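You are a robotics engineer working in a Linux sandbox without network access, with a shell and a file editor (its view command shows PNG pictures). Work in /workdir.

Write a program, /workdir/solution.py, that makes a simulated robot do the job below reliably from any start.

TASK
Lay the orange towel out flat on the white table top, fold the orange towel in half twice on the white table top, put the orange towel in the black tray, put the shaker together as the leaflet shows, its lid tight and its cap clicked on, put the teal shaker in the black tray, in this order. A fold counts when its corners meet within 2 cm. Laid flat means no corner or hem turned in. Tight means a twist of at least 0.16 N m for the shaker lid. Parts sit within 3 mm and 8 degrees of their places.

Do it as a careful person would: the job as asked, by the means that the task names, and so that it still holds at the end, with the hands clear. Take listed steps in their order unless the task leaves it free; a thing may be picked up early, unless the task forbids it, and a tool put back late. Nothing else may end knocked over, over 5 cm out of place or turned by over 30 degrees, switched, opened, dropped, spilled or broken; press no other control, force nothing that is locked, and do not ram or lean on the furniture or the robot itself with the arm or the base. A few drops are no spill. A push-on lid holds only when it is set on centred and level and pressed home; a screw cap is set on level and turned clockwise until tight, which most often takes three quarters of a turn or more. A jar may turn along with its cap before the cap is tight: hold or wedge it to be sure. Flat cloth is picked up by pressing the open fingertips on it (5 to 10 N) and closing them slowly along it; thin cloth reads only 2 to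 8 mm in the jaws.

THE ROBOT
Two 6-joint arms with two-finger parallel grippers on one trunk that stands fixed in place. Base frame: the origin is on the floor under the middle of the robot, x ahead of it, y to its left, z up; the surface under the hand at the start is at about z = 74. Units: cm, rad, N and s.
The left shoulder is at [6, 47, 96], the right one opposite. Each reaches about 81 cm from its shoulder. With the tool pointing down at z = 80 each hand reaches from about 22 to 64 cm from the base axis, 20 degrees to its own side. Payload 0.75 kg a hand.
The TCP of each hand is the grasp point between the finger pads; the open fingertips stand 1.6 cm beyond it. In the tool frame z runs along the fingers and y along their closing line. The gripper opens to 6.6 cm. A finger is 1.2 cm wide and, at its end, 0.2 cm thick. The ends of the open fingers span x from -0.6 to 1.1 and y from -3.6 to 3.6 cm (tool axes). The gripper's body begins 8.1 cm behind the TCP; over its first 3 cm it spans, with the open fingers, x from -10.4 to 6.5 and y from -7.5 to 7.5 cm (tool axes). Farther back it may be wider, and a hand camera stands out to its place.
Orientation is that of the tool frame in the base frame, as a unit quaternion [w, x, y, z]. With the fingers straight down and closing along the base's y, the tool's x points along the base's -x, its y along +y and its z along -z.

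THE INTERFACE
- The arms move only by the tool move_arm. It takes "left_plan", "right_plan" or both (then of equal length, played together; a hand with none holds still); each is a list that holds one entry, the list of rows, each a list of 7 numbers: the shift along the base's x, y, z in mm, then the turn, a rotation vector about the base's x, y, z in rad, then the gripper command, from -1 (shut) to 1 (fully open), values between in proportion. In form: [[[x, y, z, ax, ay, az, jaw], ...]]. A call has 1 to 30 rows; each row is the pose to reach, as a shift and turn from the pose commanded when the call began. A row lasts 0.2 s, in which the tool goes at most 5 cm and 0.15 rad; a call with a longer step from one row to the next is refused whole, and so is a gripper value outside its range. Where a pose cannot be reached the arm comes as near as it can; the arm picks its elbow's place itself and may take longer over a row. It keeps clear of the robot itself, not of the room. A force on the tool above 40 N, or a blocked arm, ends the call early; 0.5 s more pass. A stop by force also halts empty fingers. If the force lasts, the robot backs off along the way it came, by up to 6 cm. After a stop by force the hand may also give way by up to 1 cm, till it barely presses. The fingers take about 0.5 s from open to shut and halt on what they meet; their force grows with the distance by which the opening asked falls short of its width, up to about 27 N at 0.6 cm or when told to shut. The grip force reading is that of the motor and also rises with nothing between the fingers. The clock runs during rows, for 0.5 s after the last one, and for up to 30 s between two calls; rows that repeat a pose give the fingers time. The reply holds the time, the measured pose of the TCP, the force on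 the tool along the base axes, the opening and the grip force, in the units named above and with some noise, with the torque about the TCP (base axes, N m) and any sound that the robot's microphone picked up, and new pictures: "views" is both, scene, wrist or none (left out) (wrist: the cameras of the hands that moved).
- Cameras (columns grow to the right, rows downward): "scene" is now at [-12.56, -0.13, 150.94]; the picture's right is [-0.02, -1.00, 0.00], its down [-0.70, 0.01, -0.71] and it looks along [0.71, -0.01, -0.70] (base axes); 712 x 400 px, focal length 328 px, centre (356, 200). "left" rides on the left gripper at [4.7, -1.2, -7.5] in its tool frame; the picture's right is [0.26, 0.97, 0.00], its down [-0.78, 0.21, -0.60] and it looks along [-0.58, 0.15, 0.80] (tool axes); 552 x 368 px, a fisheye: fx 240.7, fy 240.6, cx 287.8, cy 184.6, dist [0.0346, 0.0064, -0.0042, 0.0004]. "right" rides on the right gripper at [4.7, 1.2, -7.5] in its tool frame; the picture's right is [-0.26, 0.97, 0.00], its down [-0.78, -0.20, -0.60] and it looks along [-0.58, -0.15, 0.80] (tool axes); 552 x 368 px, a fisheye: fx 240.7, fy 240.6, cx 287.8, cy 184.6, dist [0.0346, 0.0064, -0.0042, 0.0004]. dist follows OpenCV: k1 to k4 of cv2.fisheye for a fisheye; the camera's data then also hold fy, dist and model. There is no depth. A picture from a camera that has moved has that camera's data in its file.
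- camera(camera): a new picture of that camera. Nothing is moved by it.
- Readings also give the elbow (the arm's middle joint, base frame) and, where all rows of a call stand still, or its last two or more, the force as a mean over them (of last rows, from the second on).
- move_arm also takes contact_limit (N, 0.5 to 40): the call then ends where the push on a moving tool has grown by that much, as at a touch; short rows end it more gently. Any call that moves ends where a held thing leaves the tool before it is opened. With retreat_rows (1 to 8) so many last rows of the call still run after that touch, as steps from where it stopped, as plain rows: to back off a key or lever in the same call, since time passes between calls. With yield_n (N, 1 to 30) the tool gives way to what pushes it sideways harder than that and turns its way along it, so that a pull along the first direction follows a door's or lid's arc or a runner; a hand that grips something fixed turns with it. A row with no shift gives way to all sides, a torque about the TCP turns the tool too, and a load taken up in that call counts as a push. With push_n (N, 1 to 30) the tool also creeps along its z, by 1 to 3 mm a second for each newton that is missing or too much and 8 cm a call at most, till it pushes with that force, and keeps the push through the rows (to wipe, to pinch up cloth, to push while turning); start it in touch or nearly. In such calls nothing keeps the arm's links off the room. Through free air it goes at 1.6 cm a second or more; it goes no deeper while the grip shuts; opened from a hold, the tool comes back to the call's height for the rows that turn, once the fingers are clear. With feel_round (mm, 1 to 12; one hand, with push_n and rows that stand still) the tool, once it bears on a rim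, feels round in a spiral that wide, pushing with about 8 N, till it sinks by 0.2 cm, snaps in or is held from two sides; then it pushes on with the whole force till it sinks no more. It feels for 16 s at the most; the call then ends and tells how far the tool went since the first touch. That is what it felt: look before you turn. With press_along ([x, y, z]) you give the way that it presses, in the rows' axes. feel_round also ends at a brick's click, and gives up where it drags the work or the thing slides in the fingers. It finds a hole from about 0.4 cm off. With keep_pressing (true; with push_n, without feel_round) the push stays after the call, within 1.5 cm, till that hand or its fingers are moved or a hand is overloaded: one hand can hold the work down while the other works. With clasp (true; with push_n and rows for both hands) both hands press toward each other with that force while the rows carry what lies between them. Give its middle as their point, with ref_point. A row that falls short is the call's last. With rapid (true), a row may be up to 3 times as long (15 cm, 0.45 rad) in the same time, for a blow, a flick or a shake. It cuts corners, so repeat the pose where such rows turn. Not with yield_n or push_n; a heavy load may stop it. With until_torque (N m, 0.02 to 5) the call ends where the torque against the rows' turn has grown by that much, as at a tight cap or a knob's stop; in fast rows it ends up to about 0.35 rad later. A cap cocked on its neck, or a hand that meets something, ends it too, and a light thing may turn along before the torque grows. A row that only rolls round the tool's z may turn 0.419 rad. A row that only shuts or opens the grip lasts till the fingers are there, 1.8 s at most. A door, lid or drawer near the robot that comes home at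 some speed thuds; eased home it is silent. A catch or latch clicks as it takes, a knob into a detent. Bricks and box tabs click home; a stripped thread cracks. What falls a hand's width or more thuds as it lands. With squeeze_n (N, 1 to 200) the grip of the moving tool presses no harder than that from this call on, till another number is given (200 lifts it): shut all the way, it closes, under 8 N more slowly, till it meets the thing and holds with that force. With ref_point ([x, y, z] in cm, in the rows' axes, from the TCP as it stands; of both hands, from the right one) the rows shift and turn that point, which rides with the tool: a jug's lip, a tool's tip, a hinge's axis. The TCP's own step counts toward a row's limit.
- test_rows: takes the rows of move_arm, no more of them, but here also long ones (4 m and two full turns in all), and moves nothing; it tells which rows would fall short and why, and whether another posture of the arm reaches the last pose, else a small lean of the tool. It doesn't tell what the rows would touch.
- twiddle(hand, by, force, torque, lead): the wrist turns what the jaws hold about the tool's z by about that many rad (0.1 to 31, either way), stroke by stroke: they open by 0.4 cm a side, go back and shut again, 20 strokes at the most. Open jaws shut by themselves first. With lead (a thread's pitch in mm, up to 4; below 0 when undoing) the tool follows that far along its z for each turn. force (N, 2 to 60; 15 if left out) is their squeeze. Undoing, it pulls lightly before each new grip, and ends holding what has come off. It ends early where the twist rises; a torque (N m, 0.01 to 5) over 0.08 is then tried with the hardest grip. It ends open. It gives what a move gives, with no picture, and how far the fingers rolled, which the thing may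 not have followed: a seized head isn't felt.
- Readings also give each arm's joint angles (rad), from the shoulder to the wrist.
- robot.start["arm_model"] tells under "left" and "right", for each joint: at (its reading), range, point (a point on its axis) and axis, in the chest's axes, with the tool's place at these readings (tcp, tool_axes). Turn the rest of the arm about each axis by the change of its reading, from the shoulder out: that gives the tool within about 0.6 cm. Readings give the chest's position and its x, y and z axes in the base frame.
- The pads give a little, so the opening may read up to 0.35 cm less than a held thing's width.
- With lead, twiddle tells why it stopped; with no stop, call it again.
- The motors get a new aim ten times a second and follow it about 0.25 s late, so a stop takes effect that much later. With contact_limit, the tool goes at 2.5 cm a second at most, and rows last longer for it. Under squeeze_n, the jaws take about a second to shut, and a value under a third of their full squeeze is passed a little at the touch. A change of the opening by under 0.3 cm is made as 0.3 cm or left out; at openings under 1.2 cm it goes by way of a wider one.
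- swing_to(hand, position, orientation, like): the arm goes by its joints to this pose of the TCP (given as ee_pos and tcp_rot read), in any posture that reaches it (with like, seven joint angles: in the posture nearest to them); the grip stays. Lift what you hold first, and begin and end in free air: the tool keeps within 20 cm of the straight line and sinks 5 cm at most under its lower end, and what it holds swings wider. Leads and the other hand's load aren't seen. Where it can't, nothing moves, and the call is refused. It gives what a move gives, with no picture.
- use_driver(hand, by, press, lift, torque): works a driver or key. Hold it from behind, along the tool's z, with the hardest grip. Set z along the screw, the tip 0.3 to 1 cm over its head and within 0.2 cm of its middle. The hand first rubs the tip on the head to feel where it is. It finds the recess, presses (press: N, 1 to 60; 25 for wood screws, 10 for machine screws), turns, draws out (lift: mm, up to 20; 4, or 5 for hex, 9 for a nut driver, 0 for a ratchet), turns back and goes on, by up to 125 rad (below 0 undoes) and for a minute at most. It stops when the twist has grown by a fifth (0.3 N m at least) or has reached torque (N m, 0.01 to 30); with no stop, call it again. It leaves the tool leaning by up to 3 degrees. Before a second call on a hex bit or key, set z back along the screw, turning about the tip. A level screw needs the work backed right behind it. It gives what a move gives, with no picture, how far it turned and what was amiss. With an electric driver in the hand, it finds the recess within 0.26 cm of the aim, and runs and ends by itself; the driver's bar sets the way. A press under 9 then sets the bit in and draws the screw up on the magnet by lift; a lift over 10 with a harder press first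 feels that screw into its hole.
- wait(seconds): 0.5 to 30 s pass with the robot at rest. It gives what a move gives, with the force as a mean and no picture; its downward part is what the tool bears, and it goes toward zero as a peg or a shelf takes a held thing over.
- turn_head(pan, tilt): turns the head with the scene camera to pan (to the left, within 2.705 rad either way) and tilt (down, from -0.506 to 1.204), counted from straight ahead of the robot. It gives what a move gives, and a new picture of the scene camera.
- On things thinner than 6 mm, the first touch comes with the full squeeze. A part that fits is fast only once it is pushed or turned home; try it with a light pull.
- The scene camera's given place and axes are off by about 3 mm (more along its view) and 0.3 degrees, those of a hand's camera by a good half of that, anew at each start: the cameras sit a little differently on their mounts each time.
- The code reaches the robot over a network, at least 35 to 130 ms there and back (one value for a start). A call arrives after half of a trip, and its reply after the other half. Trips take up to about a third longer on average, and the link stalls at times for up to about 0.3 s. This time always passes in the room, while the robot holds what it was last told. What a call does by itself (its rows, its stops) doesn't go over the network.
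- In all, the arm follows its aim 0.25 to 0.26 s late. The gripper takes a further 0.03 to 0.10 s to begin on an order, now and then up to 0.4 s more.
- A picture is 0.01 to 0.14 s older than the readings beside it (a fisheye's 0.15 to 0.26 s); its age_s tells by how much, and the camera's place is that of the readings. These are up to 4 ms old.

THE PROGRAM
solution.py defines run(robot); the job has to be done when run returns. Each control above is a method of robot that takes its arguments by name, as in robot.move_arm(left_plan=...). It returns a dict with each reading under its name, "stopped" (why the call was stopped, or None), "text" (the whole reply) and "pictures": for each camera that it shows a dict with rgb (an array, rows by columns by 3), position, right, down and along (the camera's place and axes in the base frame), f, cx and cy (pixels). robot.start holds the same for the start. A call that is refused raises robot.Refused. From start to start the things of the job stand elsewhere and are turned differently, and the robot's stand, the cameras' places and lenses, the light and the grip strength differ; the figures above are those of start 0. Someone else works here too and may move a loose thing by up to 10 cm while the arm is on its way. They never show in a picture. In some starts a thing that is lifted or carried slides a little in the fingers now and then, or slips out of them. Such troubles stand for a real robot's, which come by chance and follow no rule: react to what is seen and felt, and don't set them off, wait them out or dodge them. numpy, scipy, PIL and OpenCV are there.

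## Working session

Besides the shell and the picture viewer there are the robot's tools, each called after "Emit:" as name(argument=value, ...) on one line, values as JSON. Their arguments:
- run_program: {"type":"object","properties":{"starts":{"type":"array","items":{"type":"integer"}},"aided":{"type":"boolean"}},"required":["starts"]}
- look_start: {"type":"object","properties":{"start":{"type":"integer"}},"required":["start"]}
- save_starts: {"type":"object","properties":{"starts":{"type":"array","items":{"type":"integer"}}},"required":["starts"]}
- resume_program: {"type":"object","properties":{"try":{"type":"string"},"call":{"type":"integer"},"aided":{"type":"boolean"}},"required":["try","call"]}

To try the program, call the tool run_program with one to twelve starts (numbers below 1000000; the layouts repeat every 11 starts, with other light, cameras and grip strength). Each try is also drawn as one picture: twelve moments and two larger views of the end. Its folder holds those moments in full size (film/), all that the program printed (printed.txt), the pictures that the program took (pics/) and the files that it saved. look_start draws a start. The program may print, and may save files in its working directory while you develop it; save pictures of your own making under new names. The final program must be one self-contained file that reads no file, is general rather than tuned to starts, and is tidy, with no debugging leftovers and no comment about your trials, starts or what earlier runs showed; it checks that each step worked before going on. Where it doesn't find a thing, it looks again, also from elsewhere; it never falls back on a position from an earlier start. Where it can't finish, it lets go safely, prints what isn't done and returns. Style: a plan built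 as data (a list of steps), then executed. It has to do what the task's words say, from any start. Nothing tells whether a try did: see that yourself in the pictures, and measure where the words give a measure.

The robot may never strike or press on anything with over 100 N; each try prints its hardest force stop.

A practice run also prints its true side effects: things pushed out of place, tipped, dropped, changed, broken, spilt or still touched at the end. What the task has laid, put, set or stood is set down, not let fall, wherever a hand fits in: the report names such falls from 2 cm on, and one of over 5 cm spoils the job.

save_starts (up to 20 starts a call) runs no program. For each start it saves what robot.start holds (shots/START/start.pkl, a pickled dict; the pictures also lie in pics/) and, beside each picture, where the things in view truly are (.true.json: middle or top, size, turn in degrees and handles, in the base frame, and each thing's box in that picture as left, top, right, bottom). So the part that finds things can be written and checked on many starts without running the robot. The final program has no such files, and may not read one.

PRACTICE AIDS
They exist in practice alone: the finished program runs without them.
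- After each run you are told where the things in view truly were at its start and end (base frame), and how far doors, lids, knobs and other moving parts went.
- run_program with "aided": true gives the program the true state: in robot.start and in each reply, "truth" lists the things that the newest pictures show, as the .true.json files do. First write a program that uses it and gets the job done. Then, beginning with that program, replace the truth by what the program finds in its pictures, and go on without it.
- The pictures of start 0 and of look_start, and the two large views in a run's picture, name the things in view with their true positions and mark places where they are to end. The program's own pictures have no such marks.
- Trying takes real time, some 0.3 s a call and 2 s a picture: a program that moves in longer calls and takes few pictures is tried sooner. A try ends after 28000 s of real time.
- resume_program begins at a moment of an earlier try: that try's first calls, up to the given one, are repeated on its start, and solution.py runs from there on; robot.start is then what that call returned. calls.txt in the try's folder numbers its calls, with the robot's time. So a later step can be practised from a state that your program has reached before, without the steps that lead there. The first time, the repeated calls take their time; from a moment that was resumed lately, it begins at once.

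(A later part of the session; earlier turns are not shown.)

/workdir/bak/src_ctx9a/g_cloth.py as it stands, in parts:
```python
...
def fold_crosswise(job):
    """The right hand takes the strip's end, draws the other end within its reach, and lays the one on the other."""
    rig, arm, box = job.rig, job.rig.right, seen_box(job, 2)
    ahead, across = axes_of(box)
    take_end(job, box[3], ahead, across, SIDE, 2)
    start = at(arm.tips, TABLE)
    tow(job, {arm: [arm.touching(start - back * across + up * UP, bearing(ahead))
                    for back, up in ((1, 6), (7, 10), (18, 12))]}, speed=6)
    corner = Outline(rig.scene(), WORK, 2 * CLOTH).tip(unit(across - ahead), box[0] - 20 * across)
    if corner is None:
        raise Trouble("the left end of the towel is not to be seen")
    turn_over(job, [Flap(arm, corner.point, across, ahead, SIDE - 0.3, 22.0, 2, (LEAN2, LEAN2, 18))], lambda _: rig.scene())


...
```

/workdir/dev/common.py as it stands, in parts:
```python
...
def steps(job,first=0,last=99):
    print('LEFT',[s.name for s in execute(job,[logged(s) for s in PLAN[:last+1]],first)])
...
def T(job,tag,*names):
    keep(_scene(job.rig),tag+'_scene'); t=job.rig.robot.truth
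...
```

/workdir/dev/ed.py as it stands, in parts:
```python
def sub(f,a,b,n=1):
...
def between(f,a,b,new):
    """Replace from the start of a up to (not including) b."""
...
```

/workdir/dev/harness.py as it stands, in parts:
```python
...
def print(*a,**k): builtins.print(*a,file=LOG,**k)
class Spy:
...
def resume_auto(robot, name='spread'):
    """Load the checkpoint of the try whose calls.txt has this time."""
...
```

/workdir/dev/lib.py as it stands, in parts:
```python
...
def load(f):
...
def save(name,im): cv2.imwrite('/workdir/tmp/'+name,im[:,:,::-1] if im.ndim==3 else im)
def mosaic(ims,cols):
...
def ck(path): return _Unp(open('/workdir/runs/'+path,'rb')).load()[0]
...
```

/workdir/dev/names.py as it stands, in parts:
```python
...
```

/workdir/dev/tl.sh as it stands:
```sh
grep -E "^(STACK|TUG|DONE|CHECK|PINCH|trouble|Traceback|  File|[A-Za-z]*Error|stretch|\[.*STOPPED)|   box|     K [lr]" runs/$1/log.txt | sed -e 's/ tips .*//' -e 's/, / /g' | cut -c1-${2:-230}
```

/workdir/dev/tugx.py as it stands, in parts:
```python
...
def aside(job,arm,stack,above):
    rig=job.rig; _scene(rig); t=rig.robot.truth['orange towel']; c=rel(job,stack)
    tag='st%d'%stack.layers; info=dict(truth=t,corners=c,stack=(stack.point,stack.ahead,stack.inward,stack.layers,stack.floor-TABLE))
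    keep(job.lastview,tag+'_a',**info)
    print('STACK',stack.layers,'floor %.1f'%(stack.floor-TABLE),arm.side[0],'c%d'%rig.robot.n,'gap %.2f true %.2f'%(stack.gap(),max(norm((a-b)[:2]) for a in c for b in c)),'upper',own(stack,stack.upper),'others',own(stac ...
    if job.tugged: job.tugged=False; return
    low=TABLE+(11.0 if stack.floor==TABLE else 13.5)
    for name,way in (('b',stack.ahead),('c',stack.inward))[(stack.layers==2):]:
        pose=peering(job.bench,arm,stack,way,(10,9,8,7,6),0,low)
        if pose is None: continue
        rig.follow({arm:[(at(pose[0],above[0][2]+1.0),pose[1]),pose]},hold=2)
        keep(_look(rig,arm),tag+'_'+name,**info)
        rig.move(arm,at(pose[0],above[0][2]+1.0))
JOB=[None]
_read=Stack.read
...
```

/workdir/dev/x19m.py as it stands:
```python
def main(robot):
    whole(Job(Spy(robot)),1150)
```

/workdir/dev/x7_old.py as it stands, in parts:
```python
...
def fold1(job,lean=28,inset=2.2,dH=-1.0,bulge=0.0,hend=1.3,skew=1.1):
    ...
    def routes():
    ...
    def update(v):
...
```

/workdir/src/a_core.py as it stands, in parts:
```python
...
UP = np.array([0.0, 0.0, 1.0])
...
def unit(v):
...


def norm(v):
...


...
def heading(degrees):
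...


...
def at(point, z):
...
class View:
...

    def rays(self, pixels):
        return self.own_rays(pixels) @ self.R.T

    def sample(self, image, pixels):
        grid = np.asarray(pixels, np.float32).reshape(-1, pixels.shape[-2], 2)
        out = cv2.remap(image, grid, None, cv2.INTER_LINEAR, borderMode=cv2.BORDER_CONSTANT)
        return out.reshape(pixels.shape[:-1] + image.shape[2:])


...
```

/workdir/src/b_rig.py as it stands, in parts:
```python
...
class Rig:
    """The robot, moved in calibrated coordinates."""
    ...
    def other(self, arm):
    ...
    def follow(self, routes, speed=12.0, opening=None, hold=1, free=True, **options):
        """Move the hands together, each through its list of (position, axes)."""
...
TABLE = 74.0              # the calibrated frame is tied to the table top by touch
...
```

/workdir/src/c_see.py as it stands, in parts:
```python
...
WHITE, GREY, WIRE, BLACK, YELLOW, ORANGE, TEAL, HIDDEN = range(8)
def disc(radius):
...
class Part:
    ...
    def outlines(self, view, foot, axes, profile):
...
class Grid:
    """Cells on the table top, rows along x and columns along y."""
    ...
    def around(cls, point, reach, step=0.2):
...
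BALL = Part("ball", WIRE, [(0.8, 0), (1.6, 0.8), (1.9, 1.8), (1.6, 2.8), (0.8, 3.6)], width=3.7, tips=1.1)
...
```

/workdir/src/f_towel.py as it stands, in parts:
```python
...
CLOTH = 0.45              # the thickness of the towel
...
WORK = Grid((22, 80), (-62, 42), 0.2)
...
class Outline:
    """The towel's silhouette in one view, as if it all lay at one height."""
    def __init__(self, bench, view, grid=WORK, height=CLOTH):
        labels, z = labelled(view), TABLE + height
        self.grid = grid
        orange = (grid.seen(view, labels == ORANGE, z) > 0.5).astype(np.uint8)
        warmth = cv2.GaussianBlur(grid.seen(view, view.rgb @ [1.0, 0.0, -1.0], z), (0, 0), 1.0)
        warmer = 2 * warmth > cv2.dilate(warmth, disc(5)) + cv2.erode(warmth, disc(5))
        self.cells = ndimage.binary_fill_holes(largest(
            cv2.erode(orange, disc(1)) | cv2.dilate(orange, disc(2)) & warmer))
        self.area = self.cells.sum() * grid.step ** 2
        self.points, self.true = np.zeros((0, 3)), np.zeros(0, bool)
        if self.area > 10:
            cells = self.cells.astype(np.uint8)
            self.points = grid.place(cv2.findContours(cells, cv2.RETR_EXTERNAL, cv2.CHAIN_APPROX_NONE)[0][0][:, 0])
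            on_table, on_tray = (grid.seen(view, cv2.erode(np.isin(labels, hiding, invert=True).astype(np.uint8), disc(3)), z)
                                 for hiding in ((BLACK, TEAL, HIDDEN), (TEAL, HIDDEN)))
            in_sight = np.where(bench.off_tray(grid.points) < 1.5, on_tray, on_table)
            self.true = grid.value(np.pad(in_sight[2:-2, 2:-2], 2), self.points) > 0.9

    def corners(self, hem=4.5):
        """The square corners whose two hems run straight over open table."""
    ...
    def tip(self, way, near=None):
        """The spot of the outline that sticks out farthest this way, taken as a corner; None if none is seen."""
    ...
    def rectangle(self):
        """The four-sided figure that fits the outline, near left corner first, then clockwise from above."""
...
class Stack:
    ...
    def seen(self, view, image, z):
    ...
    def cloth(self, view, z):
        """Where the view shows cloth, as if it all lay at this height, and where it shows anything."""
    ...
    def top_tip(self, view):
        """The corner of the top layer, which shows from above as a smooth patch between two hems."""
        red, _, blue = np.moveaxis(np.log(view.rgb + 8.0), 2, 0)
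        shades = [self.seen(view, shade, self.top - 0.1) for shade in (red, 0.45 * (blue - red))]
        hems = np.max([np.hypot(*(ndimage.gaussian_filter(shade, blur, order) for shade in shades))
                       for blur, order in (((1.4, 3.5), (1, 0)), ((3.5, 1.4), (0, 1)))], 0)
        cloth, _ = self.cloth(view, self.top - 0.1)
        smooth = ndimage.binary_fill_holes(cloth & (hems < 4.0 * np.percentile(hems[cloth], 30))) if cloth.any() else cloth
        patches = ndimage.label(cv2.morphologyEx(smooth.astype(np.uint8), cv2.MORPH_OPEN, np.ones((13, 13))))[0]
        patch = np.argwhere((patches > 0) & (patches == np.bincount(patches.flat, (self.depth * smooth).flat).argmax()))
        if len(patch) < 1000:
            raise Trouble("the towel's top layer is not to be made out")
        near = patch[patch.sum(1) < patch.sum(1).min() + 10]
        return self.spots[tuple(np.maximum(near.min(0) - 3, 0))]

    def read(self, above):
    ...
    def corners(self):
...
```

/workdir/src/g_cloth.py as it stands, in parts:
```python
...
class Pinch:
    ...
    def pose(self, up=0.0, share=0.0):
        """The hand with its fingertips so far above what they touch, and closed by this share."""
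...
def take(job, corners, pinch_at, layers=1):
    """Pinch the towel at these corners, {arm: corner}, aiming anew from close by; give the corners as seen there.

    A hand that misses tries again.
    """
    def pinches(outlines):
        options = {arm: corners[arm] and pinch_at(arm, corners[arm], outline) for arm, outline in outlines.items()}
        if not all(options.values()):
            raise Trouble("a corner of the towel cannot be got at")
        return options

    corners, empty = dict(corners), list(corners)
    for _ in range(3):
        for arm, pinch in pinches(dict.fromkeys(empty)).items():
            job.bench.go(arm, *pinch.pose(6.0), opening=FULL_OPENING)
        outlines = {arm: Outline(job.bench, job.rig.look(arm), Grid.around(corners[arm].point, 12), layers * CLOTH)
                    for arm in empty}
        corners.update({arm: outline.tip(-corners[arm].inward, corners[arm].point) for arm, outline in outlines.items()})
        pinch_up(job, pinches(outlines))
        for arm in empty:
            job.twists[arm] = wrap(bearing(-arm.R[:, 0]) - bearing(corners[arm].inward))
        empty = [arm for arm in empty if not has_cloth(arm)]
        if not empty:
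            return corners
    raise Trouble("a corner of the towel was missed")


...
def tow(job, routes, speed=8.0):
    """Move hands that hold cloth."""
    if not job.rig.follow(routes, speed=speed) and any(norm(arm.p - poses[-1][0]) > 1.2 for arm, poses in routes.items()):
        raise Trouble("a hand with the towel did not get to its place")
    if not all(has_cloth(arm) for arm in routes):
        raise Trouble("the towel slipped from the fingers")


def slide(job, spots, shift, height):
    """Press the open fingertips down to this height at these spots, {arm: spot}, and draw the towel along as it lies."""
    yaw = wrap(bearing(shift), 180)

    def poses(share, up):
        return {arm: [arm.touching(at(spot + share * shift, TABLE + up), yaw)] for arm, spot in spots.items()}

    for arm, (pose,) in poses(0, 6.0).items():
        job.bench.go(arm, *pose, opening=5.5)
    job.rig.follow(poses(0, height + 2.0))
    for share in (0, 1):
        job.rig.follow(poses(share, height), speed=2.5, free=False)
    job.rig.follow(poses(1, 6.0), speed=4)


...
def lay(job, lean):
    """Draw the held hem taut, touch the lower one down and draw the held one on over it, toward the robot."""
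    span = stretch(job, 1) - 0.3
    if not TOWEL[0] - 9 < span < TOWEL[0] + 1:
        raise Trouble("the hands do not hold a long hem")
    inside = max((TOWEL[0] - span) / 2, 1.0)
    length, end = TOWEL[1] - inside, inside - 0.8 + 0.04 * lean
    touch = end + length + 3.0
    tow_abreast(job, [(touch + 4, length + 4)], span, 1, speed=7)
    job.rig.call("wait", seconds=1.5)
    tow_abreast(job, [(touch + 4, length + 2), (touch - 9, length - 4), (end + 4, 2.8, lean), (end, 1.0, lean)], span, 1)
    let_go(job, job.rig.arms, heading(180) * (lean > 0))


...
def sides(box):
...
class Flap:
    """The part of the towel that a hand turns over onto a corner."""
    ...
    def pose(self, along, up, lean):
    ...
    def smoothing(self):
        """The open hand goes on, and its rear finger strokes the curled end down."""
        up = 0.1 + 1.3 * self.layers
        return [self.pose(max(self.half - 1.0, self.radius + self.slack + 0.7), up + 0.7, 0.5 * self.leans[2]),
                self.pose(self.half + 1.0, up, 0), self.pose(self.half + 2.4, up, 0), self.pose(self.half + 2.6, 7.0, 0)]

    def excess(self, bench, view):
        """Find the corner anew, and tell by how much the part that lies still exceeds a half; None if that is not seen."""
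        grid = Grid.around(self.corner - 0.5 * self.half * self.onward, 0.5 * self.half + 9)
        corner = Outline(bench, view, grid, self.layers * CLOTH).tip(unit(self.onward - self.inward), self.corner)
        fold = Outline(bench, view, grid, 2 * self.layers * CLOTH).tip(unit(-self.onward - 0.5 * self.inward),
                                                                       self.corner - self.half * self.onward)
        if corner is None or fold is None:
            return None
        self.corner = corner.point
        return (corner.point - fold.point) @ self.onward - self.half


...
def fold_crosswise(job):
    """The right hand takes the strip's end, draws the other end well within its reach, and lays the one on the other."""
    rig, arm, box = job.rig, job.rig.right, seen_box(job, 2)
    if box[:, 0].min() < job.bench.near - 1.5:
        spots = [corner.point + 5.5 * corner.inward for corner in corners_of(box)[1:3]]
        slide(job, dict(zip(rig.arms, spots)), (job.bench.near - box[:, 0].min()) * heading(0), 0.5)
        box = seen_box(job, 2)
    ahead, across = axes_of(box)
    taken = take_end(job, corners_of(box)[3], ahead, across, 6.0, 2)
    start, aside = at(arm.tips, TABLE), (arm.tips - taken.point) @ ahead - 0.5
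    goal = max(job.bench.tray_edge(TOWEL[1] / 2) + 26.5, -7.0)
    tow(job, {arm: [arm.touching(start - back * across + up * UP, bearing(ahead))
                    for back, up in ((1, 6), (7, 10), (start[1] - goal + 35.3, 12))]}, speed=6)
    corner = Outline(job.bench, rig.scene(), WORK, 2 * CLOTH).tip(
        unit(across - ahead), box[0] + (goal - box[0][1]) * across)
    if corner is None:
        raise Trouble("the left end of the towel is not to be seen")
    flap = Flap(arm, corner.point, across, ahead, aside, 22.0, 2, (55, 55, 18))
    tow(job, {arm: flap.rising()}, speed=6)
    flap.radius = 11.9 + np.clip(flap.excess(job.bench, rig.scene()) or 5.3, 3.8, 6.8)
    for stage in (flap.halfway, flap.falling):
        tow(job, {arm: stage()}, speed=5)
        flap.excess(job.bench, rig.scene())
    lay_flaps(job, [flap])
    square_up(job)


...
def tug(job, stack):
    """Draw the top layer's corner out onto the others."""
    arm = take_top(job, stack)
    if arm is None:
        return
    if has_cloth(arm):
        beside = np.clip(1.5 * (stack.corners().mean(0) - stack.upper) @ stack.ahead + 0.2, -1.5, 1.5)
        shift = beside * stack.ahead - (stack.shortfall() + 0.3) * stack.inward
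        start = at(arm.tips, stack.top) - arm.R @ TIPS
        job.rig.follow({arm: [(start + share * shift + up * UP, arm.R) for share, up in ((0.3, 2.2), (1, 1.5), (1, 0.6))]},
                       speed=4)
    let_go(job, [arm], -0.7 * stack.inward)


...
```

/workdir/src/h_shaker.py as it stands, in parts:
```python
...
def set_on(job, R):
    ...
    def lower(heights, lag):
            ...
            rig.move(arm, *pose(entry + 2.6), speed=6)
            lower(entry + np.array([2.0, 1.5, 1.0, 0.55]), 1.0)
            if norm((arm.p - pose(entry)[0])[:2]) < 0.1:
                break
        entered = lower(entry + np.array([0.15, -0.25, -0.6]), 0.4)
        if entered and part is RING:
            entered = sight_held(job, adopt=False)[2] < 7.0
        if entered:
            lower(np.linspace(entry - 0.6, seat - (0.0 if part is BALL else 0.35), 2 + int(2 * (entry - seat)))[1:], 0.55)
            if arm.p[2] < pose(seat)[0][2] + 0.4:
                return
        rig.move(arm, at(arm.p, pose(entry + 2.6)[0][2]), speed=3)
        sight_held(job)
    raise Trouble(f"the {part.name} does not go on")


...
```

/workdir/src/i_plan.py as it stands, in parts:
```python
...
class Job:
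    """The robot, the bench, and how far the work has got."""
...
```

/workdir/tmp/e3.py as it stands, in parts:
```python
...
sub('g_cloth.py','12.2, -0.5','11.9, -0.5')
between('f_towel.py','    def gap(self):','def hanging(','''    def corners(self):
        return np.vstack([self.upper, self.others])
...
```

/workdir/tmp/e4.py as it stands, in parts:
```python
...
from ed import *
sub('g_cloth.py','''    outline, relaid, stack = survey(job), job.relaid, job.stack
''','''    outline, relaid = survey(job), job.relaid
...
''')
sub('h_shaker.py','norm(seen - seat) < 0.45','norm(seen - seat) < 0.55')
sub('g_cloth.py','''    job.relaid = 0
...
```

```bash
cd /workdir && python3 - <<'E'
import sys,re; sys.path.insert(0,'dev')
from ed import *
h='h_shaker.py'; g='g_cloth.py'; f='f_towel.py'
between('a_core.py','    def rays(','    def sample(','')
sub(f,'''            on_table, on_tray = (grid.seen(view, cv2.erode(np.isin(labels, hiding, invert=True).astype(np.uint8), disc(3)), z)
                                 for hiding in ((BLACK, TEAL, HIDDEN), (TEAL, HIDDEN)))
''','''            on_table, on_tray = (
                grid.seen(view, cv2.erode(np.isin(labels, hiding, invert=True).astype(np.uint8), disc(3)), z)
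                for hiding in ((BLACK, TEAL, HIDDEN), (TEAL, HIDDEN)))
''')
sub(f,'''        smooth = ndimage.binary_fill_holes(cloth & (hems < 4.0 * np.percentile(hems[cloth], 30))) if cloth.any() else cloth
''','''        grain = np.percentile(hems[cloth], 30) if cloth.any() else 0.0
        smooth = ndimage.binary_fill_holes(cloth & (hems < 4.0 * grain))
''')
sub(g,'''        corners.update({arm: outline.tip(-corners[arm].inward, corners[arm].point) for arm, outline in outlines.items()})
''','''        corners.update({arm: outlines[arm].tip(-corners[arm].inward, corners[arm].point) for arm in empty})
''')
sub(g,'''    if not job.rig.follow(routes, speed=speed) and any(norm(arm.p - poses[-1][0]) > 1.2 for arm, poses in routes.items()):
''','''    ran = job.rig.follow(routes, speed=speed)
    if not ran and any(norm(arm.p - poses[-1][0]) > 1.2 for arm, poses in routes.items()):
''')
sub(g,'Press the open fingertips down to this height at these spots, {arm: spot}, and draw the towel along as it lies.','Press the open fingertips down to this height at these spots, {arm: spot}, and draw the towel along.')
sub(g,'''(end + 4, 2.8, lean), (end, 1.0, lean)], span, 1)''','''(end + 4, 2.8, lean), (end, 1.0, lean)],
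                span, 1)''')
sub(g,'''        return [self.pose(max(self.half - 1.0, self.radius + self.slack + 0.7), up + 0.7, 0.5 * self.leans[2]),
                self.pose(self.half + 1.0, up, 0), self.pose(self.half + 2.4, up, 0), self.pose(self.half + 2.6, 7.0, 0)]
''','''        first = self.pose(max(self.half - 1.0, self.radius + self.slack + 0.7), up + 0.7, 0.5 * self.leans[2])
        return [first] + [self.pose(self.half + beyond, z, 0) for beyond, z in ((1.0, up), (2.4, up), (2.6, 7.0))]
''')
sub(g,'Find the corner anew, and tell by how much the part that lies still exceeds a half; None if that is not seen.','Find the corner anew, and tell by how much the part that lies still exceeds a half; None if not seen.')
sub(g,"The right hand takes the strip's end, draws the other end well within its reach, and lays the one on the other.","The right hand takes the strip's end, draws the other end within its reach, and lays the one on the other.")
sub(g,'''        job.rig.follow({arm: [(start + share * shift + up * UP, arm.R) for share, up in ((0.3, 2.2), (1, 1.5), (1, 0.6))]},
                       speed=4)
''','''        route = [(start + share * shift + up * UP, arm.R) for share, up in ((0.3, 2.2), (1, 1.5), (1, 0.6))]
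        job.rig.follow({arm: route}, speed=4)
''')
sub(h,'''            lower(np.linspace(entry - 0.6, seat - (0.0 if part is BALL else 0.35), 2 + int(2 * (entry - seat)))[1:], 0.55)
''','''            deepest = seat - (0.0 if part is BALL else 0.35)
            lower(np.linspace(entry - 0.6, deepest, 2 + int(2 * (entry - seat)))[1:], 0.55)
''')
s=open('dev/tugx.py').read()
i=s.index("    if job.tugged:"); j=s.index("JOB=[None]")
s=s[:i]+s[j:]
s+='''
class Late(Exception): pass
_call2=Rig.call
LIMIT=[1e9]
def call2(s,name,**k):
    if s.reply.get('time',0)>LIMIT[0]: raise Late()
    return _call2(s,name,**k)
Rig.call=call2
_stroke=stroke
def stroke(job):
    r=_stroke(job); print('STROKE twist %.3f screwed %.2f'%(r,job.screwed)); return r
_sight=sight_held
def sight_held(job,adopt=True):
    r=_sight(job,adopt); print('   in hand',job.held[0].name,job.held[1],'tipped %.1f'%r[2]); return r
_set=set_on
def set_on(job,R):
    n=job.held[0].name; _set(job,R); T(job,'seat',n)
_li=look_inside
def look_inside(job):
    r=_li(job); print('   floor %.3f'%r); return r
_att=attempt
def attempt(job,*actions):
    try: return [a(job) for a in actions][-1]
    except Trouble as t: print('trouble:',t)
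    except (LookupError,ValueError,cv2.error): print(traceback.format_exc())
def whole(job,first=0,last=99):
    try: steps(job,first,last)
    except Late: print('LATE'); builtins.print('LATE'); LIMIT[0]=1e9; return
    attempt(job,clear_hands)
'''
open('dev/tugx.py','w').write(s)
open('dev/x20m.py','w').write('''def main(robot):
    LIMIT[0]=2250; whole(Job(Spy(robot)))
''')
open('dev/x21m.py','w').write('''def main(robot):
    job=resume_auto(robot); job.stack=None; whole(job,3,5)
''')
E
cat dev/tugx.py dev/x21m.py > dev/x21.py; cat dev/tugx.py dev/x20m.py > dev/x20.py; python3 dev/build.py dev/x21.py; python3 dev/names.py; grep -n "^CHECK spread True" runs/056_start{37,39,42}/log.txt; grep -c . runs/056_start39/calls.txt; grep -n "checkpoint spread" runs/056_start39/log.txt
```

```text
2809 lines
undefined x in top
undefined y in top
undefined z in top
undefined way in top
runs/056_start37/log.txt:32:CHECK spread True c243 t461 open 0.98
runs/056_start37/log.txt:104:CHECK spread True c431 t806 open 1.0
runs/056_start39/log.txt:32:CHECK spread True c210 t422 open 0.99
runs/056_start39/log.txt:96:CHECK spread True c389 t775 open 1.0
runs/056_start42/log.txt:70:CHECK spread True c351 t678 open 1.0
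652
33:== checkpoint spread call 210 t 421.7 real 593
97:== checkpoint spread call 389 t 774.8 real 1265
```

```bash
cd /workdir && grep " 421.7 s" runs/056_start39/calls.txt
```

```text
208 421.7 s move_arm
```

Emit:
resume_program(try="056_start39", call=208, aided=true)

```text
start 39: the program ran to its end; ended at 1307 s after 466 calls; force stops 7, the hardest at 54 N; side effects: none; picture: runs/057_start39/film.png
truly, at the start (base frame, cm): orange towel middle [62.5, 12.7, 76.5], its own corners [[65.9, 21.7, 74.3], [59.9, 7.2, 74.3], [56.5, -2.1, 74.3], [67.2, 23.6, 74.3]], 24% lying open; white table top top [59.5, -9.0, 74.0], turned -90.0 degrees; black tray top [59.6, -39.9, 74.4], turned -86.0 degrees; teal shaker middle [50.9, 14.9, 81.5], turned -67.0 degrees; whisk ball middle [34.8, 9.5, 75.8], turned -126.0 degrees; yellow strainer middle [40.7, 34.3, 75.1], turned -69.0 degrees; carry ring middle [51.5, 25.1, 74.4], turned -1.0 degrees; shaker lid middle [63.4, 32.0, 76.3], turned 53.0 degrees; spout cap middle [42.3, 23.1, 74.8], turned 68.0 degrees; orange seal cup middle [41.5, 57.3, 74.6], turned -90.0 degrees; orange seal cup middle [41.5, 51.8, 74.6], turned -90.0 degrees; screw bonnet middle [52.5, 57.8, 74.8], turned 90.0 degrees; tap body middle [51.7, 90.8, 77.2], turned -90.0 degrees; valve stem middle [43.0, 96.8, 78.1], turned -90.0 degrees; screw bonnet middle [52.5, 50.8, 74.8], turned 90.0 degrees; blue tap lever middle [42.7, 44.8, 74.8], turned -90.0 degrees
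truly, at the end (base frame, cm): orange towel middle [57.3, -40.9, 75.6], its own corners [[45.7, -46.1, 75.2], [45.6, -47.0, 76.0], [46.6, -47.1, 76.4], [46.1, -46.3, 74.7]], 26% lying open; white table top top [59.5, -9.0, 74.0], turned -90.0 degrees; black tray top [59.6, -39.9, 74.4], turned -86.0 degrees; teal shaker middle [55.5, 34.5, 81.5], turned -61.0 degrees; whisk ball middle [30.9, 28.4, 75.8], turned -126.0 degrees; yellow strainer middle [40.7, 34.3, 75.1], turned -69.0 degrees; carry ring middle [51.5, 25.1, 74.4], turned -1.0 degrees; shaker lid middle [63.4, 32.0, 76.3], turned 53.0 degrees; spout cap middle [30.8, 36.2, 74.8], turned 73.0 degrees; orange seal cup middle [41.5, 57.3, 74.6], turned -90.0 degrees; orange seal cup middle [41.5, 51.8, 74.6], turned -90.0 degrees; folded blue t-shirt middle [44.5, -72.7, 79.2], turned -90.0 degrees; blue tap lever middle [42.7, 44.8, 74.8], turned -90.0 degrees; folded blue t-shirt middle [44.6, -73.2, 77.1], turned -89.0 degrees; folded blue t-shirt middle [44.5, -72.6, 75.0], turned -91.0 degrees; screw bonnet middle [52.5, 57.8, 74.8], turned 90.0 degrees
```

```bash
cd /workdir; sh dev/tl.sh 057_start39 200 | grep -v "     K" | cut -c1-210
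```

```text
PINCH [('l' 1 [55.3 17.8] 8.0 12 3.6 0.19) ('r' 1 [54.6 -24.1] 8.0 0 3.6 0.29)]
   box ([[28.0 20.7] [42.1 19.6] [42.2 -24.6] [27.9 -24.8]] array([14.2  44.18 14.38 45.44]))
STACK 2 floor 0.0 l c241 gap 1.52 true 1.44 upper [[1.1 -0.2]] others [[0.1 -1.3] [0.9 -0.2]] TRUE [[0.0 -1.4] [0.8 -0.2]] z [0.3 1.6]
STACK 2 floor 0.0 r c245 gap 1.78 true 1.55 upper [[-0.3 -1.4]] others [[-0.3 -1.3] [0.1 0.4]] TRUE [[0.1 0.4] [-0.3 -1.1]] z [0.3 1.5]
CHECK fold_lengthwise True c246 t481 gaps [1.44 1.55]
PINCH [('r' 2 [34.3 -20.9] 18.0 0 4.8 0.45)]
   box ([[27.6 2.0] [41.7 1.2] [43.0 -21.2] [28.1 -22.2]] array([14.15 22.41 14.91 24.27]))
STACK 4 floor 0.0 r c279 gap 3.75 true 3.57 upper [[0.7 -3.8]] others [[0.2 -3.5] [0.7 -1.1] [1.5 -0.2]] TRUE [[0.8 -1.1] [1.5 -0.1] [0.3 -3.5] [0.7 -3.6]] z [0.3 1.4 1.2 2.3]
CHECK fold_crosswise False c280 t548 gaps [0.41 1.22 2.43 2.5  3.57 3.57]
   box ([[27.9 2.0] [42.3 1.3] [43.5 -21.4] [28.5 -22.4]] array([14.33 22.66 15.06 24.43]))
CHECK fold_lengthwise False c284 t556 gaps [0.41 1.22]
CHECK make_room True c285 t556
   box ([[28.1 2.0] [42.5 1.3] [43.8 -21.5] [28.7 -22.6]] array([14.37 22.82 15.15 24.56]))
   box ([[27.6 2.0] [41.7 1.3] [43.0 -21.2] [28.1 -22.2]] array([14.13 22.45 14.91 24.22]))
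STACK 4 floor 0.0 r c291 gap 3.75 true 3.57 upper [[0.6 -3.7]] others [[0.2 -3.3] [0.6 -1.0] [1.5 -0.1]] TRUE [[0.8 -1.0] [1.5 -0.0] [0.3 -3.4] [0.7 -3.5]] z [0.3 1.4 1.2 2.3]
PINCH [('r' 1 [30.0 -3.7] 0.0 0 3.6 0.45)]
PINCH [('l' 1 [36.2 -5.5] 0.0 7 np.float64(5.5) 0.35)]
stretch -> 38.53883726920931
PINCH [('r' 1 [41.3 -11.7] 0.0 0 np.float64(5.5) 0.58)]
stretch -> 52.70514515721888
PINCH [('r' 1 [39.2 -10.7] 0.0 0 np.float64(5.5) 0.58)]
stretch -> 44.23272858381193
   box ([[27.2 17.0] [56.2 18.5] [55.8 -26.2] [27.8 -26.3]] array([29.06 44.64 27.96 43.35]))
CHECK spread False c402 t796 open 0.98
PINCH [('l' 1 [29.4 15.4] 8.0 0 3.6 0.29) ('r' 1 [29.7 -24.7] 8.0 0 3.6 0.32)]
stretch -> 40.92143762385142
   box ([[29.1 18.3] [57.2 19.8] [57.4 -24.6] [29.4 -25.6]] array([28.11 44.4  27.99 43.93]))
CHECK spread False c435 t860 open 0.99
PINCH [('l' 1 [31.2 17.0] 8.0 0 3.6 0.26) ('r' 1 [31.6 -23.9] 8.0 0 3.6 0.29)]
stretch -> 41.238183979045594
   box ([[28.0 18.6] [57.3 19.2] [57.4 -25.2] [29.1 -25.6]] array([29.29 44.4  28.31 44.25]))
CHECK spread True c468 t923 open 1.0
PINCH [('l' 1 [55.6 17.9] 8.0 14 3.6 0.35) ('r' 1 [55.6 -23.6] 8.0 3 3.6 0.35)]
   box ([[28.9 20.6] [42.5 20.4] [44.1 -24.2] [28.7 -24.6]] array([13.64 44.69 15.35 45.23]))
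CHECK fold_lengthwise False c498 t972 gaps [1.51 2.44]
   box None
CHECK spread False c500 t972 open 0.51
CHECK make_room True c501 t972
   box ([[29.1 20.8] [42.8 20.5] [44.4 -24.3] [29.0 -24.8]] array([13.73 44.87 15.38 45.61]))
PINCH [('l' 1 [31.3 18.7] 0.0 0 3.6 0.38) ('r' 1 [32.2 -23.3] 0.0 0 3.6 0.38)]
stretch -> 42.63058027340404
   box ([[28.6 19.9] [58.0 18.8] [55.4 -25.7] [26.9 -24.4]] array([29.42 44.55 28.52 44.35]))
CHECK spread True c533 t1040 open 1.0
PINCH [('l' 1 [56.0 17.6] 8.0 21 3.6 0.48) ('r' 1 [53.6 -24.0] 8.0 0 3.6 0.26)]
   box ([[29.4 21.3] [43.3 19.9] [41.1 -24.3] [26.9 -23.8]] array([14.04 44.33 14.28 45.2 ]))
STACK 2 floor 0.0 l c566 gap 1.38 true 1.14 upper [[0.7 -0.0]] others [[0.2 -1.3] [0.5 -0.2]] TRUE [[0.2 -1.4] [0.5 -0.3]] z [0.6 1.0]
STACK 2 floor 0.0 r c570 gap 1.91 true 1.90 upper [[-0.3 -1.5]] others [[-0.5 -1.6] [0.2 0.2]] TRUE [[0.2 0.3] [-0.5 -1.5]] z [0.3 1.0]
CHECK fold_lengthwise True c571 t1101 gaps [1.14 1.9 ]
PINCH [('r' 2 [35.9 -19.9] 18.0 0 4.8 0.67)]
   box ([[29.9 1.2] [44.5 0.1] [44.5 -21.5] [29.1 -21.7]] array([14.67 21.54 15.43 22.97]))
STACK 4 floor 0.0 r c615 gap 1.86 true 1.75 upper [[0.8 -1.6]] others [[0.3 -0.5] [1.5 0.1]] TRUE [[1.0 -1.0] [1.5 -0.0] [0.2 -0.5] [0.8 -1.6]] z [0.4 0.7 1.8 2.2]
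TUG short 1.7
PINCH [('r' 1 [32.1 -2.4] 0.0 0 3.6 0.26)]
   box ([[30.7 2.0] [44.6 0.6] [44.5 -21.1] [28.4 -20.0]] array([13.98 21.63 16.09 22.07]))
STACK 4 floor 0.0 r c635 gap 1.39 true 1.39 upper [[0.7 -0.6]] others [[0.0 -0.6] [1.3 0.0]] TRUE [[0.8 -1.2] [1.2 -0.0] [-0.1 -0.6] [0.6 -0.5]] z [0.3 0.7 1.6 2.2]
CHECK fold_crosswise True c636 t1225 gaps [0.71 0.71 0.72 1.   1.21 1.39]
PINCH [('r' 3 [36.5 -18.1] 20.0 0 5.0 1.02)]
   box ([[44.6 -47.7] [47.1 -31.3] [70.1 -34.5] [69.4 -50.6]] array([16.52 23.23 16.11 24.98]))
STACK 4 floor 0.4 r c670 gap 1.05 true 1.35 upper [[0.9 -1.9]] others [[0.8 -0.8]] TRUE [[1.5 -1.3] [1.7 -0.9] [0.8 -0.9] [0.8 -1.9]] z [0.3 0.8 1.6 2.0]
CHECK stow_towel True c674 t1307 gaps [0.45 0.86 0.91 0.94 1.   1.35]
```

```bash
cd /workdir && grep -E "^     K|^   tips|^>> (before_open|opened|fold_|pinch_up)|^CHECK fold" runs/057_start39/log.txt | sed -e 's/, / /g' -e 's/ open .*//' | cut -c1-190 | awk '/CHECK fold_lengthwise True c246/{f=1} /CHECK fold_crosswise False/{print; f=0} /pinch_up c4[78]/{f=1} /CHECK fold_lengthwise False c498/{print; f=0} /CHECK fold_lengthwise True c571/{f=1} /CHECK fold_crosswise True/{f=0} f{print}' | head -42
```

```text
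CHECK fold_lengthwise True c246 t481 gaps [1.44 1.55]
>> pinch_up c259 [[27.9 17.8 74.3] [31.0 -23.9 78.0] [29.6 -22.8 78.9] [28.6 18.9 75.5]] 0.48 79.0
     K r [28.   0.2] radius 17.40 excess 4.72 tips [ 34.5  -21.71  91.4 ] [[28.3 0.5 74.3] [28.3 -20.8 92.5] [27.8 -19.3 91.5] [29.0 1.6 75.5]]
     K r [28.01  0.2 ] radius 16.62 excess 1.03 tips [ 34.78 -10.91  86.38] [[28.3 0.5 74.3] [28.6 -10.3 87.8] [28.4 -7.9 86.3] [29.0 1.6 75.5]]
     K r [28.01  0.2 ] radius 16.62 excess 0.80 tips [34.39 -6.54 80.44] [[28.3 0.5 74.3] [28.3 -6.0 81.9] [27.6 -4.9 81.2] [29.0 1.6 75.5]]
   tips [35.03 -3.65 76.71] lean 17
>> before_open c269 [[28.3 0.9 74.3] [29.2 -2.3 78.3] [28.3 -1.8 77.4] [29.1 2.0 75.5]] 0.27 78.5
>> opened c271 [[28.4 1.0 74.3] [28.5 -1.5 76.3] [28.0 -1.3 75.2] [29.1 2.0 75.5]] 0.28 77.6
>> fold_crosswise c280 [[28.4 1.0 74.3] [28.4 -1.5 76.3] [28.0 -1.4 75.2] [29.1 2.0 75.4]] 0.28 77.6
CHECK fold_crosswise False c280 t548 gaps [0.41 1.22 2.43 2.5  3.57 3.57]
>> pinch_up c481 [[30.2 19.3 74.3] [29.7 -25.3 74.3] [56.3 -25.6 76.3] [55.8 18.6 76.6]] 0.95 77.8
     K l [30.11 19.53] radius 9.50 excess 1.53 tips [44.86 19.26 84.04] [[29.9 19.3 74.3] [29.9 -25.0 74.3] [44.6 -24.4 83.7] [44.8 20.4 84.1]]
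     K r [ 29.75 -24.84] radius 9.50 excess 1.24 tips [ 44.54 -22.45  83.76] [[29.9 19.3 74.3] [29.9 -25.0 74.3] [44.6 -24.4 83.7] [44.8 20.4 84.1]]
     K l [30.11 19.31] radius 9.94 excess -0.33 tips [38.06 19.14 81.98] [[29.9 19.3 74.3] [29.9 -25.0 74.3] [37.9 -24.2 81.2] [38.0 20.4 82.0]]
     K r [ 29.95 -24.96] radius 9.62 excess -0.76 tips [ 37.85 -22.39  81.36] [[29.9 19.3 74.3] [29.9 -25.0 74.3] [37.9 -24.2 81.2] [38.0 20.4 82.0]]
   tips [33.75 18.87 75.97] [ 33.76 -22.21  75.71] lean 28 28
>> before_open c490 [[28.9 18.9 74.3] [29.9 -24.9 74.3] [34.0 -24.0 75.5] [33.7 20.2 76.2]] 0.5 77.0
>> opened c492 [[28.9 18.9 74.3] [29.9 -24.9 74.3] [34.3 -23.6 77.6] [34.2 20.0 78.1]] 0.5 78.1
>> fold_lengthwise c498 [[28.9 18.9 74.3] [30.0 -25.0 74.3] [28.6 -23.0 74.6] [29.1 20.4 75.3]] 0.51 76.1
CHECK fold_lengthwise False c498 t972 gaps [1.51 2.44]
CHECK fold_lengthwise True c571 t1101 gaps [1.14 1.9 ]
>> pinch_up c595 [[32.0 19.6 74.9] [30.9 -22.3 77.5] [31.5 -22.4 77.3] [31.6 18.6 74.7]] 0.47 78.9
     K r [31.35  1.13] radius 17.40 excess 6.03 tips [ 35.82 -21.26  91.22] [[31.5 0.9 74.9] [31.5 -16.3 89.1] [31.4 -18.5 90.7] [31.1 -0.2 74.7]]
     K r [31.25  1.23] radius 17.93 excess 1.19 tips [36.79 -9.2  87.42] [[31.5 0.9 74.9] [31.2 -4.7 86.5] [32.2 -6.7 87.0] [31.1 -0.2 74.7]]
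     K r [31.21  1.29] radius 17.93 excess 1.20 tips [36.94 -4.76 81.28] [[31.5 0.9 74.9] [30.2 -2.3 80.9] [31.7 -3.2 81.5] [31.1 -0.2 74.7]]
   tips [37.2  -1.59 76.19] lean 9
>> before_open c605 [[31.4 1.1 74.9] [30.4 0.4 76.9] [31.6 -0.7 77.9] [31.0 0.1 74.6]] 0.27 79.2
>> opened c607 [[31.4 1.2 74.8] [30.1 0.7 75.8] [30.8 -0.3 76.1] [31.0 0.2 74.5]] 0.27 79.2
>> pinch_up c623 [[32.0 1.9 74.8] [30.6 1.4 75.8] [31.1 -2.0 78.1] [31.4 0.8 74.5]] 0.27 80.1
   tips [32.85 -0.03 77.21] lean 1
>> before_open c625 [[31.9 1.9 74.7] [30.5 1.4 75.4] [31.7 -0.1 77.2] [31.4 0.8 74.2]] 0.26 79.2
>> opened c627 [[31.9 1.9 74.7] [30.6 1.4 75.6] [31.3 1.5 76.2] [31.4 0.8 74.3]] 0.26 77.0
>> fold_crosswise c636 [[31.9 1.9 74.7] [30.6 1.4 75.6] [31.3 1.5 76.2] [31.4 0.8 74.3]] 0.26 77.0
```

```bash
cd /workdir && cat > tmp/f1.py <<'E'
import sys,re,glob; sys.path.insert(0,'dev')
from lib import *
rows=[]; ims=[]
for d in sorted(glob.glob('runs/05[0367]_start*')):
    fs=sorted(glob.glob(d+'/v/*.pkl')); tag=lambda f:f.split('/')[-1][4:-4]
    cks=glob.glob(d+'/ck_spread.pkl')+glob.glob('runs/048_start%s/ck_calibrate.pkl'%d[-2:])
    if not cks: continue
    bench=ck(cks[0][5:]).bench; bench.tray=bench.tray[:2]
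    for i,f in enumerate(fs):
        if tag(f)!='before_open_scene' or 'truth' not in load(f).extra: continue
        v=load(f); t=v.extra['truth']; c=np.array(t['own_corners'])
        if not (t['lies_open']<0.33 and np.ptp(c[:,1])<8 and c[:,1].mean()>-15 and c[:,0].max()<40): continue
        prev=[g for g in fs[:i] if tag(g)=='pinch_up_scene'][-1]; c0=np.array(load(prev).extra['truth']['own_corners'])
        if np.ptp(c0[:,1])<30: continue
        nx=[g for g in fs[i:] if tag(g) in('pinch_up_scene','fold_crosswise_scene')][0]
        nx=[g for g in fs[i:] if tag(g)=='opened_scene'][0]; c1=np.array(load(nx).extra['truth']['own_corners'])
        st=[g for g in fs[i:i+12] if tag(g) in('st4_a','fold_crosswise_scene')]
        if st: c1=np.array(load(st[0]).extra['truth']['own_corners'])
        left=np.argsort(-c0[:,1]); A,B=left[:2][np.argsort(c0[left[:2],2])]; CD=left[2:][np.argsort(c1[left[2:],2])]; C,D=CD
        K=at(c[[A,B]].mean(0),TABLE)
        o=Outline(bench,v,Grid.around(K-[0,11,0],20),4*CLOTH); fold=o.tip(unit([-0.5,-1,0]),K-[0,22,0])
        sc=[g for g in fs[i:] if tag(g).startswith('scene_c')][0]; box=Outline(bench,load(sc),WORK,3.5*CLOTH).rectangle()
        L=sides(box)[3]; y=c1[:,1]; m=(y[A]+y[B])/2
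        e=np.nan if fold is None else K[1]-fold.point[1]
        rows.append((e,L,y[C]-m,y[D]-m,y[B]-y[A])); print(d[5:8],d[-2:],'fold %.1f L %.1f far %.1f  C %.1f D %.1f B-A %.1f | Cbefore %.1f'%(e,L,sides(box)[1],y[C]-m,y[D]-m,y[B]-y[A],c[C,1]-K[1]))
        ims.append(v.rgb[210:390,270:480])
R=np.array(rows); R=R[~np.isnan(R[:,0])]; print(np.corrcoef(R.T).round(2)); save('a.png',mosaic(ims[-18:],6))
E
python3 tmp/f1.py
```

```text
050 22 fold 22.1 L 22.3 far 22.0  C -0.2 D -1.4 B-A 0.4 | Cbefore -1.2
050 23 fold 21.8 L 22.2 far 22.7  C 1.0 D -1.3 B-A 0.4 | Cbefore -0.7
050 24 fold 21.4 L 22.4 far 21.3  C -0.1 D -1.1 B-A 0.9 | Cbefore -0.2
050 27 fold 21.4 L 22.1 far 21.4  C 1.1 D -0.3 B-A 0.4 | Cbefore -1.4
050 29 fold 20.8 L 22.5 far 21.7  C 1.8 D 1.4 B-A 0.6 | Cbefore 1.2
050 30 fold 21.4 L 22.3 far 22.2  C -1.7 D -1.3 B-A 0.3 | Cbefore -3.1
050 31 fold 22.1 L 22.7 far 21.5  C 0.7 D -3.9 B-A 0.5 | Cbefore 0.3
050 32 fold 22.4 L 23.2 far 21.1  C 0.6 D -1.0 B-A 0.5 | Cbefore 0.5
050 33 fold 21.8 L 22.3 far 21.9  C 0.8 D -0.7 B-A 0.3 | Cbefore -0.2
053 22 fold 21.7 L 22.6 far 21.7  C 0.4 D -0.7 B-A 0.0 | Cbefore -0.1
053 23 fold 21.5 L 23.6 far 22.3  C 1.9 D 1.1 B-A 1.1 | Cbefore 1.6
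053 24 fold 21.0 L 23.5 far 21.3  C 1.3 D -1.0 B-A 0.6 | Cbefore 1.3
053 27 fold 21.4 L 23.5 far 21.4  C 1.8 D -0.2 B-A 1.4 | Cbefore 1.1
053 28 fold 21.9 L 22.8 far 21.6  C 0.6 D -0.6 B-A 1.4 | Cbefore 0.0
053 29 fold 21.7 L 22.4 far 21.9  C 0.1 D -0.8 B-A 0.6 | Cbefore 0.2
053 30 fold 22.2 L 23.3 far 21.4  C 0.9 D -2.1 B-A 0.2 | Cbefore -1.6
053 32 fold 22.2 L 22.6 far 21.3  C 0.1 D -1.6 B-A 0.0 | Cbefore 0.1
053 33 fold 21.4 L 23.2 far 21.5  C 1.7 D 0.8 B-A 2.0 | Cbefore 0.4
056 35 fold 21.5 L 22.1 far 21.8  C -0.0 D -1.8 B-A -0.2 | Cbefore -0.5
056 36 fold 21.7 L 23.2 far 22.5  C -0.4 D -2.7 B-A 1.1 | Cbefore -1.8
056 38 fold 21.3 L 22.7 far 21.4  C 1.2 D -1.0 B-A 0.7 | Cbefore 0.2
056 38 fold 22.1 L 22.9 far 22.0  C -1.3 D -2.3 B-A 0.6 | Cbefore -1.4
056 40 fold 21.4 L 22.9 far 21.2  C 0.9 D -1.4 B-A -0.1 | Cbefore -2.1
056 40 fold 21.6 L 22.7 far 21.9  C 0.4 D -0.4 B-A 1.3 | Cbefore -0.4
056 41 fold 21.0 L 22.5 far 22.0  C 0.9 D -0.8 B-A 0.1 | Cbefore -0.8
056 43 fold 22.0 L 22.4 far 22.0  C 0.4 D -1.9 B-A 0.4 | Cbefore -0.1
056 44 fold 21.9 L 22.4 far 21.0  C 0.5 D -0.8 B-A -0.1 | Cbefore -0.5
056 45 fold 22.0 L 22.6 far 21.9  C 0.5 D -1.7 B-A 0.4 | Cbefore 0.1
057 39 fold 23.4 L 24.3 far 22.4  C -2.9 D -3.0 B-A 1.0 | Cbefore -3.2
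057 39 fold 22.2 L 23.0 far 21.5  C 0.0 D -1.1 B-A 1.0 | Cbefore -0.2
[[ 1.    0.35 -0.62 -0.6  -0.01]
 [ 0.35  1.   -0.1  -0.08  0.49]
 [-0.62 -0.1   1.    0.62  0.12]
 [-0.6  -0.08  0.62  1.    0.31]
 [-0.01  0.49  0.12  0.31  1.  ]]
```

View /workdir/tmp/a.png

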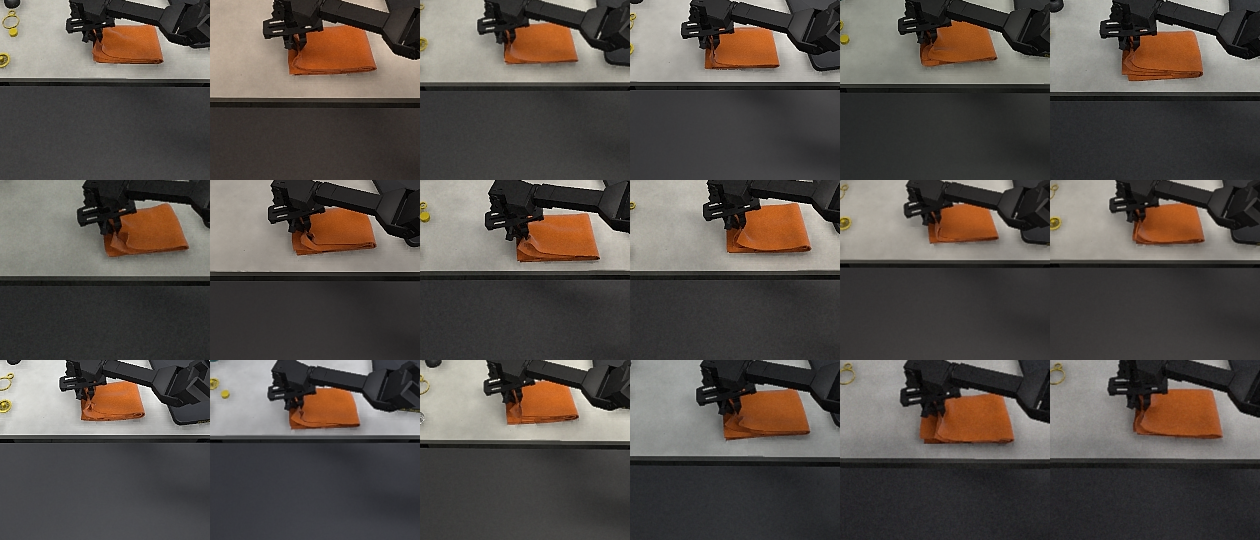

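```bash
cd /workdir && python3 - <<'E'
s=open('tmp/f1.py').read()
s=s.replace("        e=np.nan if","""        n=fs[:i+1].count(f); log=open(d+'/log.txt').read().split('\\n'); nb=sum(tag(g)=='before_open_scene' for g in fs[:i+1]); j=[k for k,l in enumerate(log) if l.startswith('>> before_open')][nb-1]
        Ks=[l for l in log[:j] if l.startswith('     K r')][-3:]; Kf=at([float(x) for x in re.search(r'\\[([^]]*)\\]',Ks[-1]).group(1).split()],TABLE); ex=[float(re.search(r'excess (\\S+)',l).group(1)) for l in Ks]; rad=float(re.search(r'radius (\\S+)',Ks[-1]).group(1))
        fl=Flap(None,Kf.copy(),heading(90),heading(0),6,22.0,2,None); e2=fl.excess(bench,v)
        print('   ex',ex,'rad',rad,'old-K %.1f'%(Kf[1]-fold.point[1]-22),'new %.1f'%(e2 if e2 is not None else -9),'Kerr %.1f'%(Kf[1]-K[1]),end=' ')
        e=np.nan if""").replace("'fold %.1f L %.1f far %.1f  C %.1f D %.1f B-A %.1f | Cbefore %.1f'%(e,L,sides(box)[1],y[C]-m,y[D]-m,y[B]-y[A],c[C,1]-K[1])","'L %.1f C %.1f D %.1f'%(L,y[C]-m,y[D]-m)")
open('tmp/f2.py','w').write(s)
E
python3 tmp/f2.py | tail -26
```

```text
   ex [6.32, -0.39, -0.27] rad 19.02 old-K -1.4 new -0.5 Kerr -1.1 053 22 L 22.6 C 0.4 D -0.7
   ex [6.6, 0.99, 0.18] rad 19.3 old-K -1.1 new 1.0 Kerr -0.6 053 23 L 23.6 C 1.9 D 1.1
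   ex [6.34, 1.41, 0.42] rad 19.04 old-K -0.7 new -0.8 Kerr 0.3 053 24 L 23.5 C 1.3 D -1.0
   ex [6.54, 0.42, 0.54] rad 19.24 old-K -1.0 new -0.7 Kerr -0.3 053 27 L 23.5 C 1.8 D -0.2
   ex [5.69, 0.39, 0.51] rad 18.39 old-K -0.2 new 0.4 Kerr -0.1 053 28 L 22.8 C 0.6 D -0.6
   ex [5.88, 0.31, 0.45] rad 18.58 old-K -0.5 new -0.0 Kerr -0.2 053 29 L 22.4 C 0.1 D -0.8
   ex [5.88, 1.48, 1.08] rad 18.58 old-K -0.6 new 0.0 Kerr -0.8 053 30 L 23.3 C 0.9 D -2.1
   ex [4.74, -0.01, 0.26] rad 17.44 old-K -0.5 new 0.1 Kerr -0.7 053 32 L 22.6 C 0.1 D -1.6
   ex [6.0, 0.08, 0.4] rad 18.7 old-K -1.3 new -0.1 Kerr -0.6 053 33 L 23.2 C 1.7 D 0.8
   ex [5.87, 1.54, 0.39] rad 17.77 old-K -0.5 new -0.3 Kerr 0.0 056 35 L 22.1 C -0.0 D -1.8
   ex [5.13, 0.11, -0.19] rad 17.03 old-K -0.4 new -0.2 Kerr -0.1 056 36 L 23.2 C -0.4 D -2.7
   ex [6.34, 0.66, 0.6] rad 18.24 old-K -0.7 new -0.5 Kerr 0.0 056 38 L 22.7 C 1.2 D -1.0
   ex [4.76, 2.11, 1.77] rad 16.66 old-K -0.5 new 0.4 Kerr -0.6 056 38 L 22.9 C -1.3 D -2.3
   ex [5.65, 0.36, 0.22] rad 17.55 old-K -1.0 new -0.5 Kerr -0.4 056 40 L 22.9 C 0.9 D -1.4
   ex [6.31, 0.17, 0.24] rad 18.21 old-K -0.6 new 0.4 Kerr -0.2 056 40 L 22.7 C 0.4 D -0.4
   ex [5.79, -0.19, -0.05] rad 17.69 old-K -1.2 new -1.0 Kerr -0.2 056 41 L 22.5 C 0.9 D -0.8
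   ex [5.84, 1.27, 0.56] rad 17.74 old-K -0.7 new -0.1 Kerr -0.7 056 43 L 22.4 C 0.4 D -1.9
   ex [5.16, 0.29, 0.45] rad 17.06 old-K -0.8 new -0.3 Kerr -0.7 056 44 L 22.4 C 0.5 D -0.8
   ex [5.42, 0.81, 0.63] rad 17.32 old-K -0.6 new -0.1 Kerr -0.6 056 45 L 22.6 C 0.5 D -1.7
   ex [4.72, 1.03, 0.8] rad 16.62 old-K 0.1 new 0.5 Kerr -1.2 057 39 L 24.3 C -2.9 D -3.0
   ex [6.03, 1.19, 1.2] rad 17.93 old-K 0.9 new 1.1 Kerr 0.7 057 39 L 23.0 C 0.0 D -1.1
[[ 1.    0.35 -0.62 -0.6  -0.01]
 [ 0.35  1.   -0.1  -0.08  0.49]
 [-0.62 -0.1   1.    0.62  0.12]
 [-0.6  -0.08  0.62  1.    0.31]
 [-0.01  0.49  0.12  0.31  1.  ]]
```

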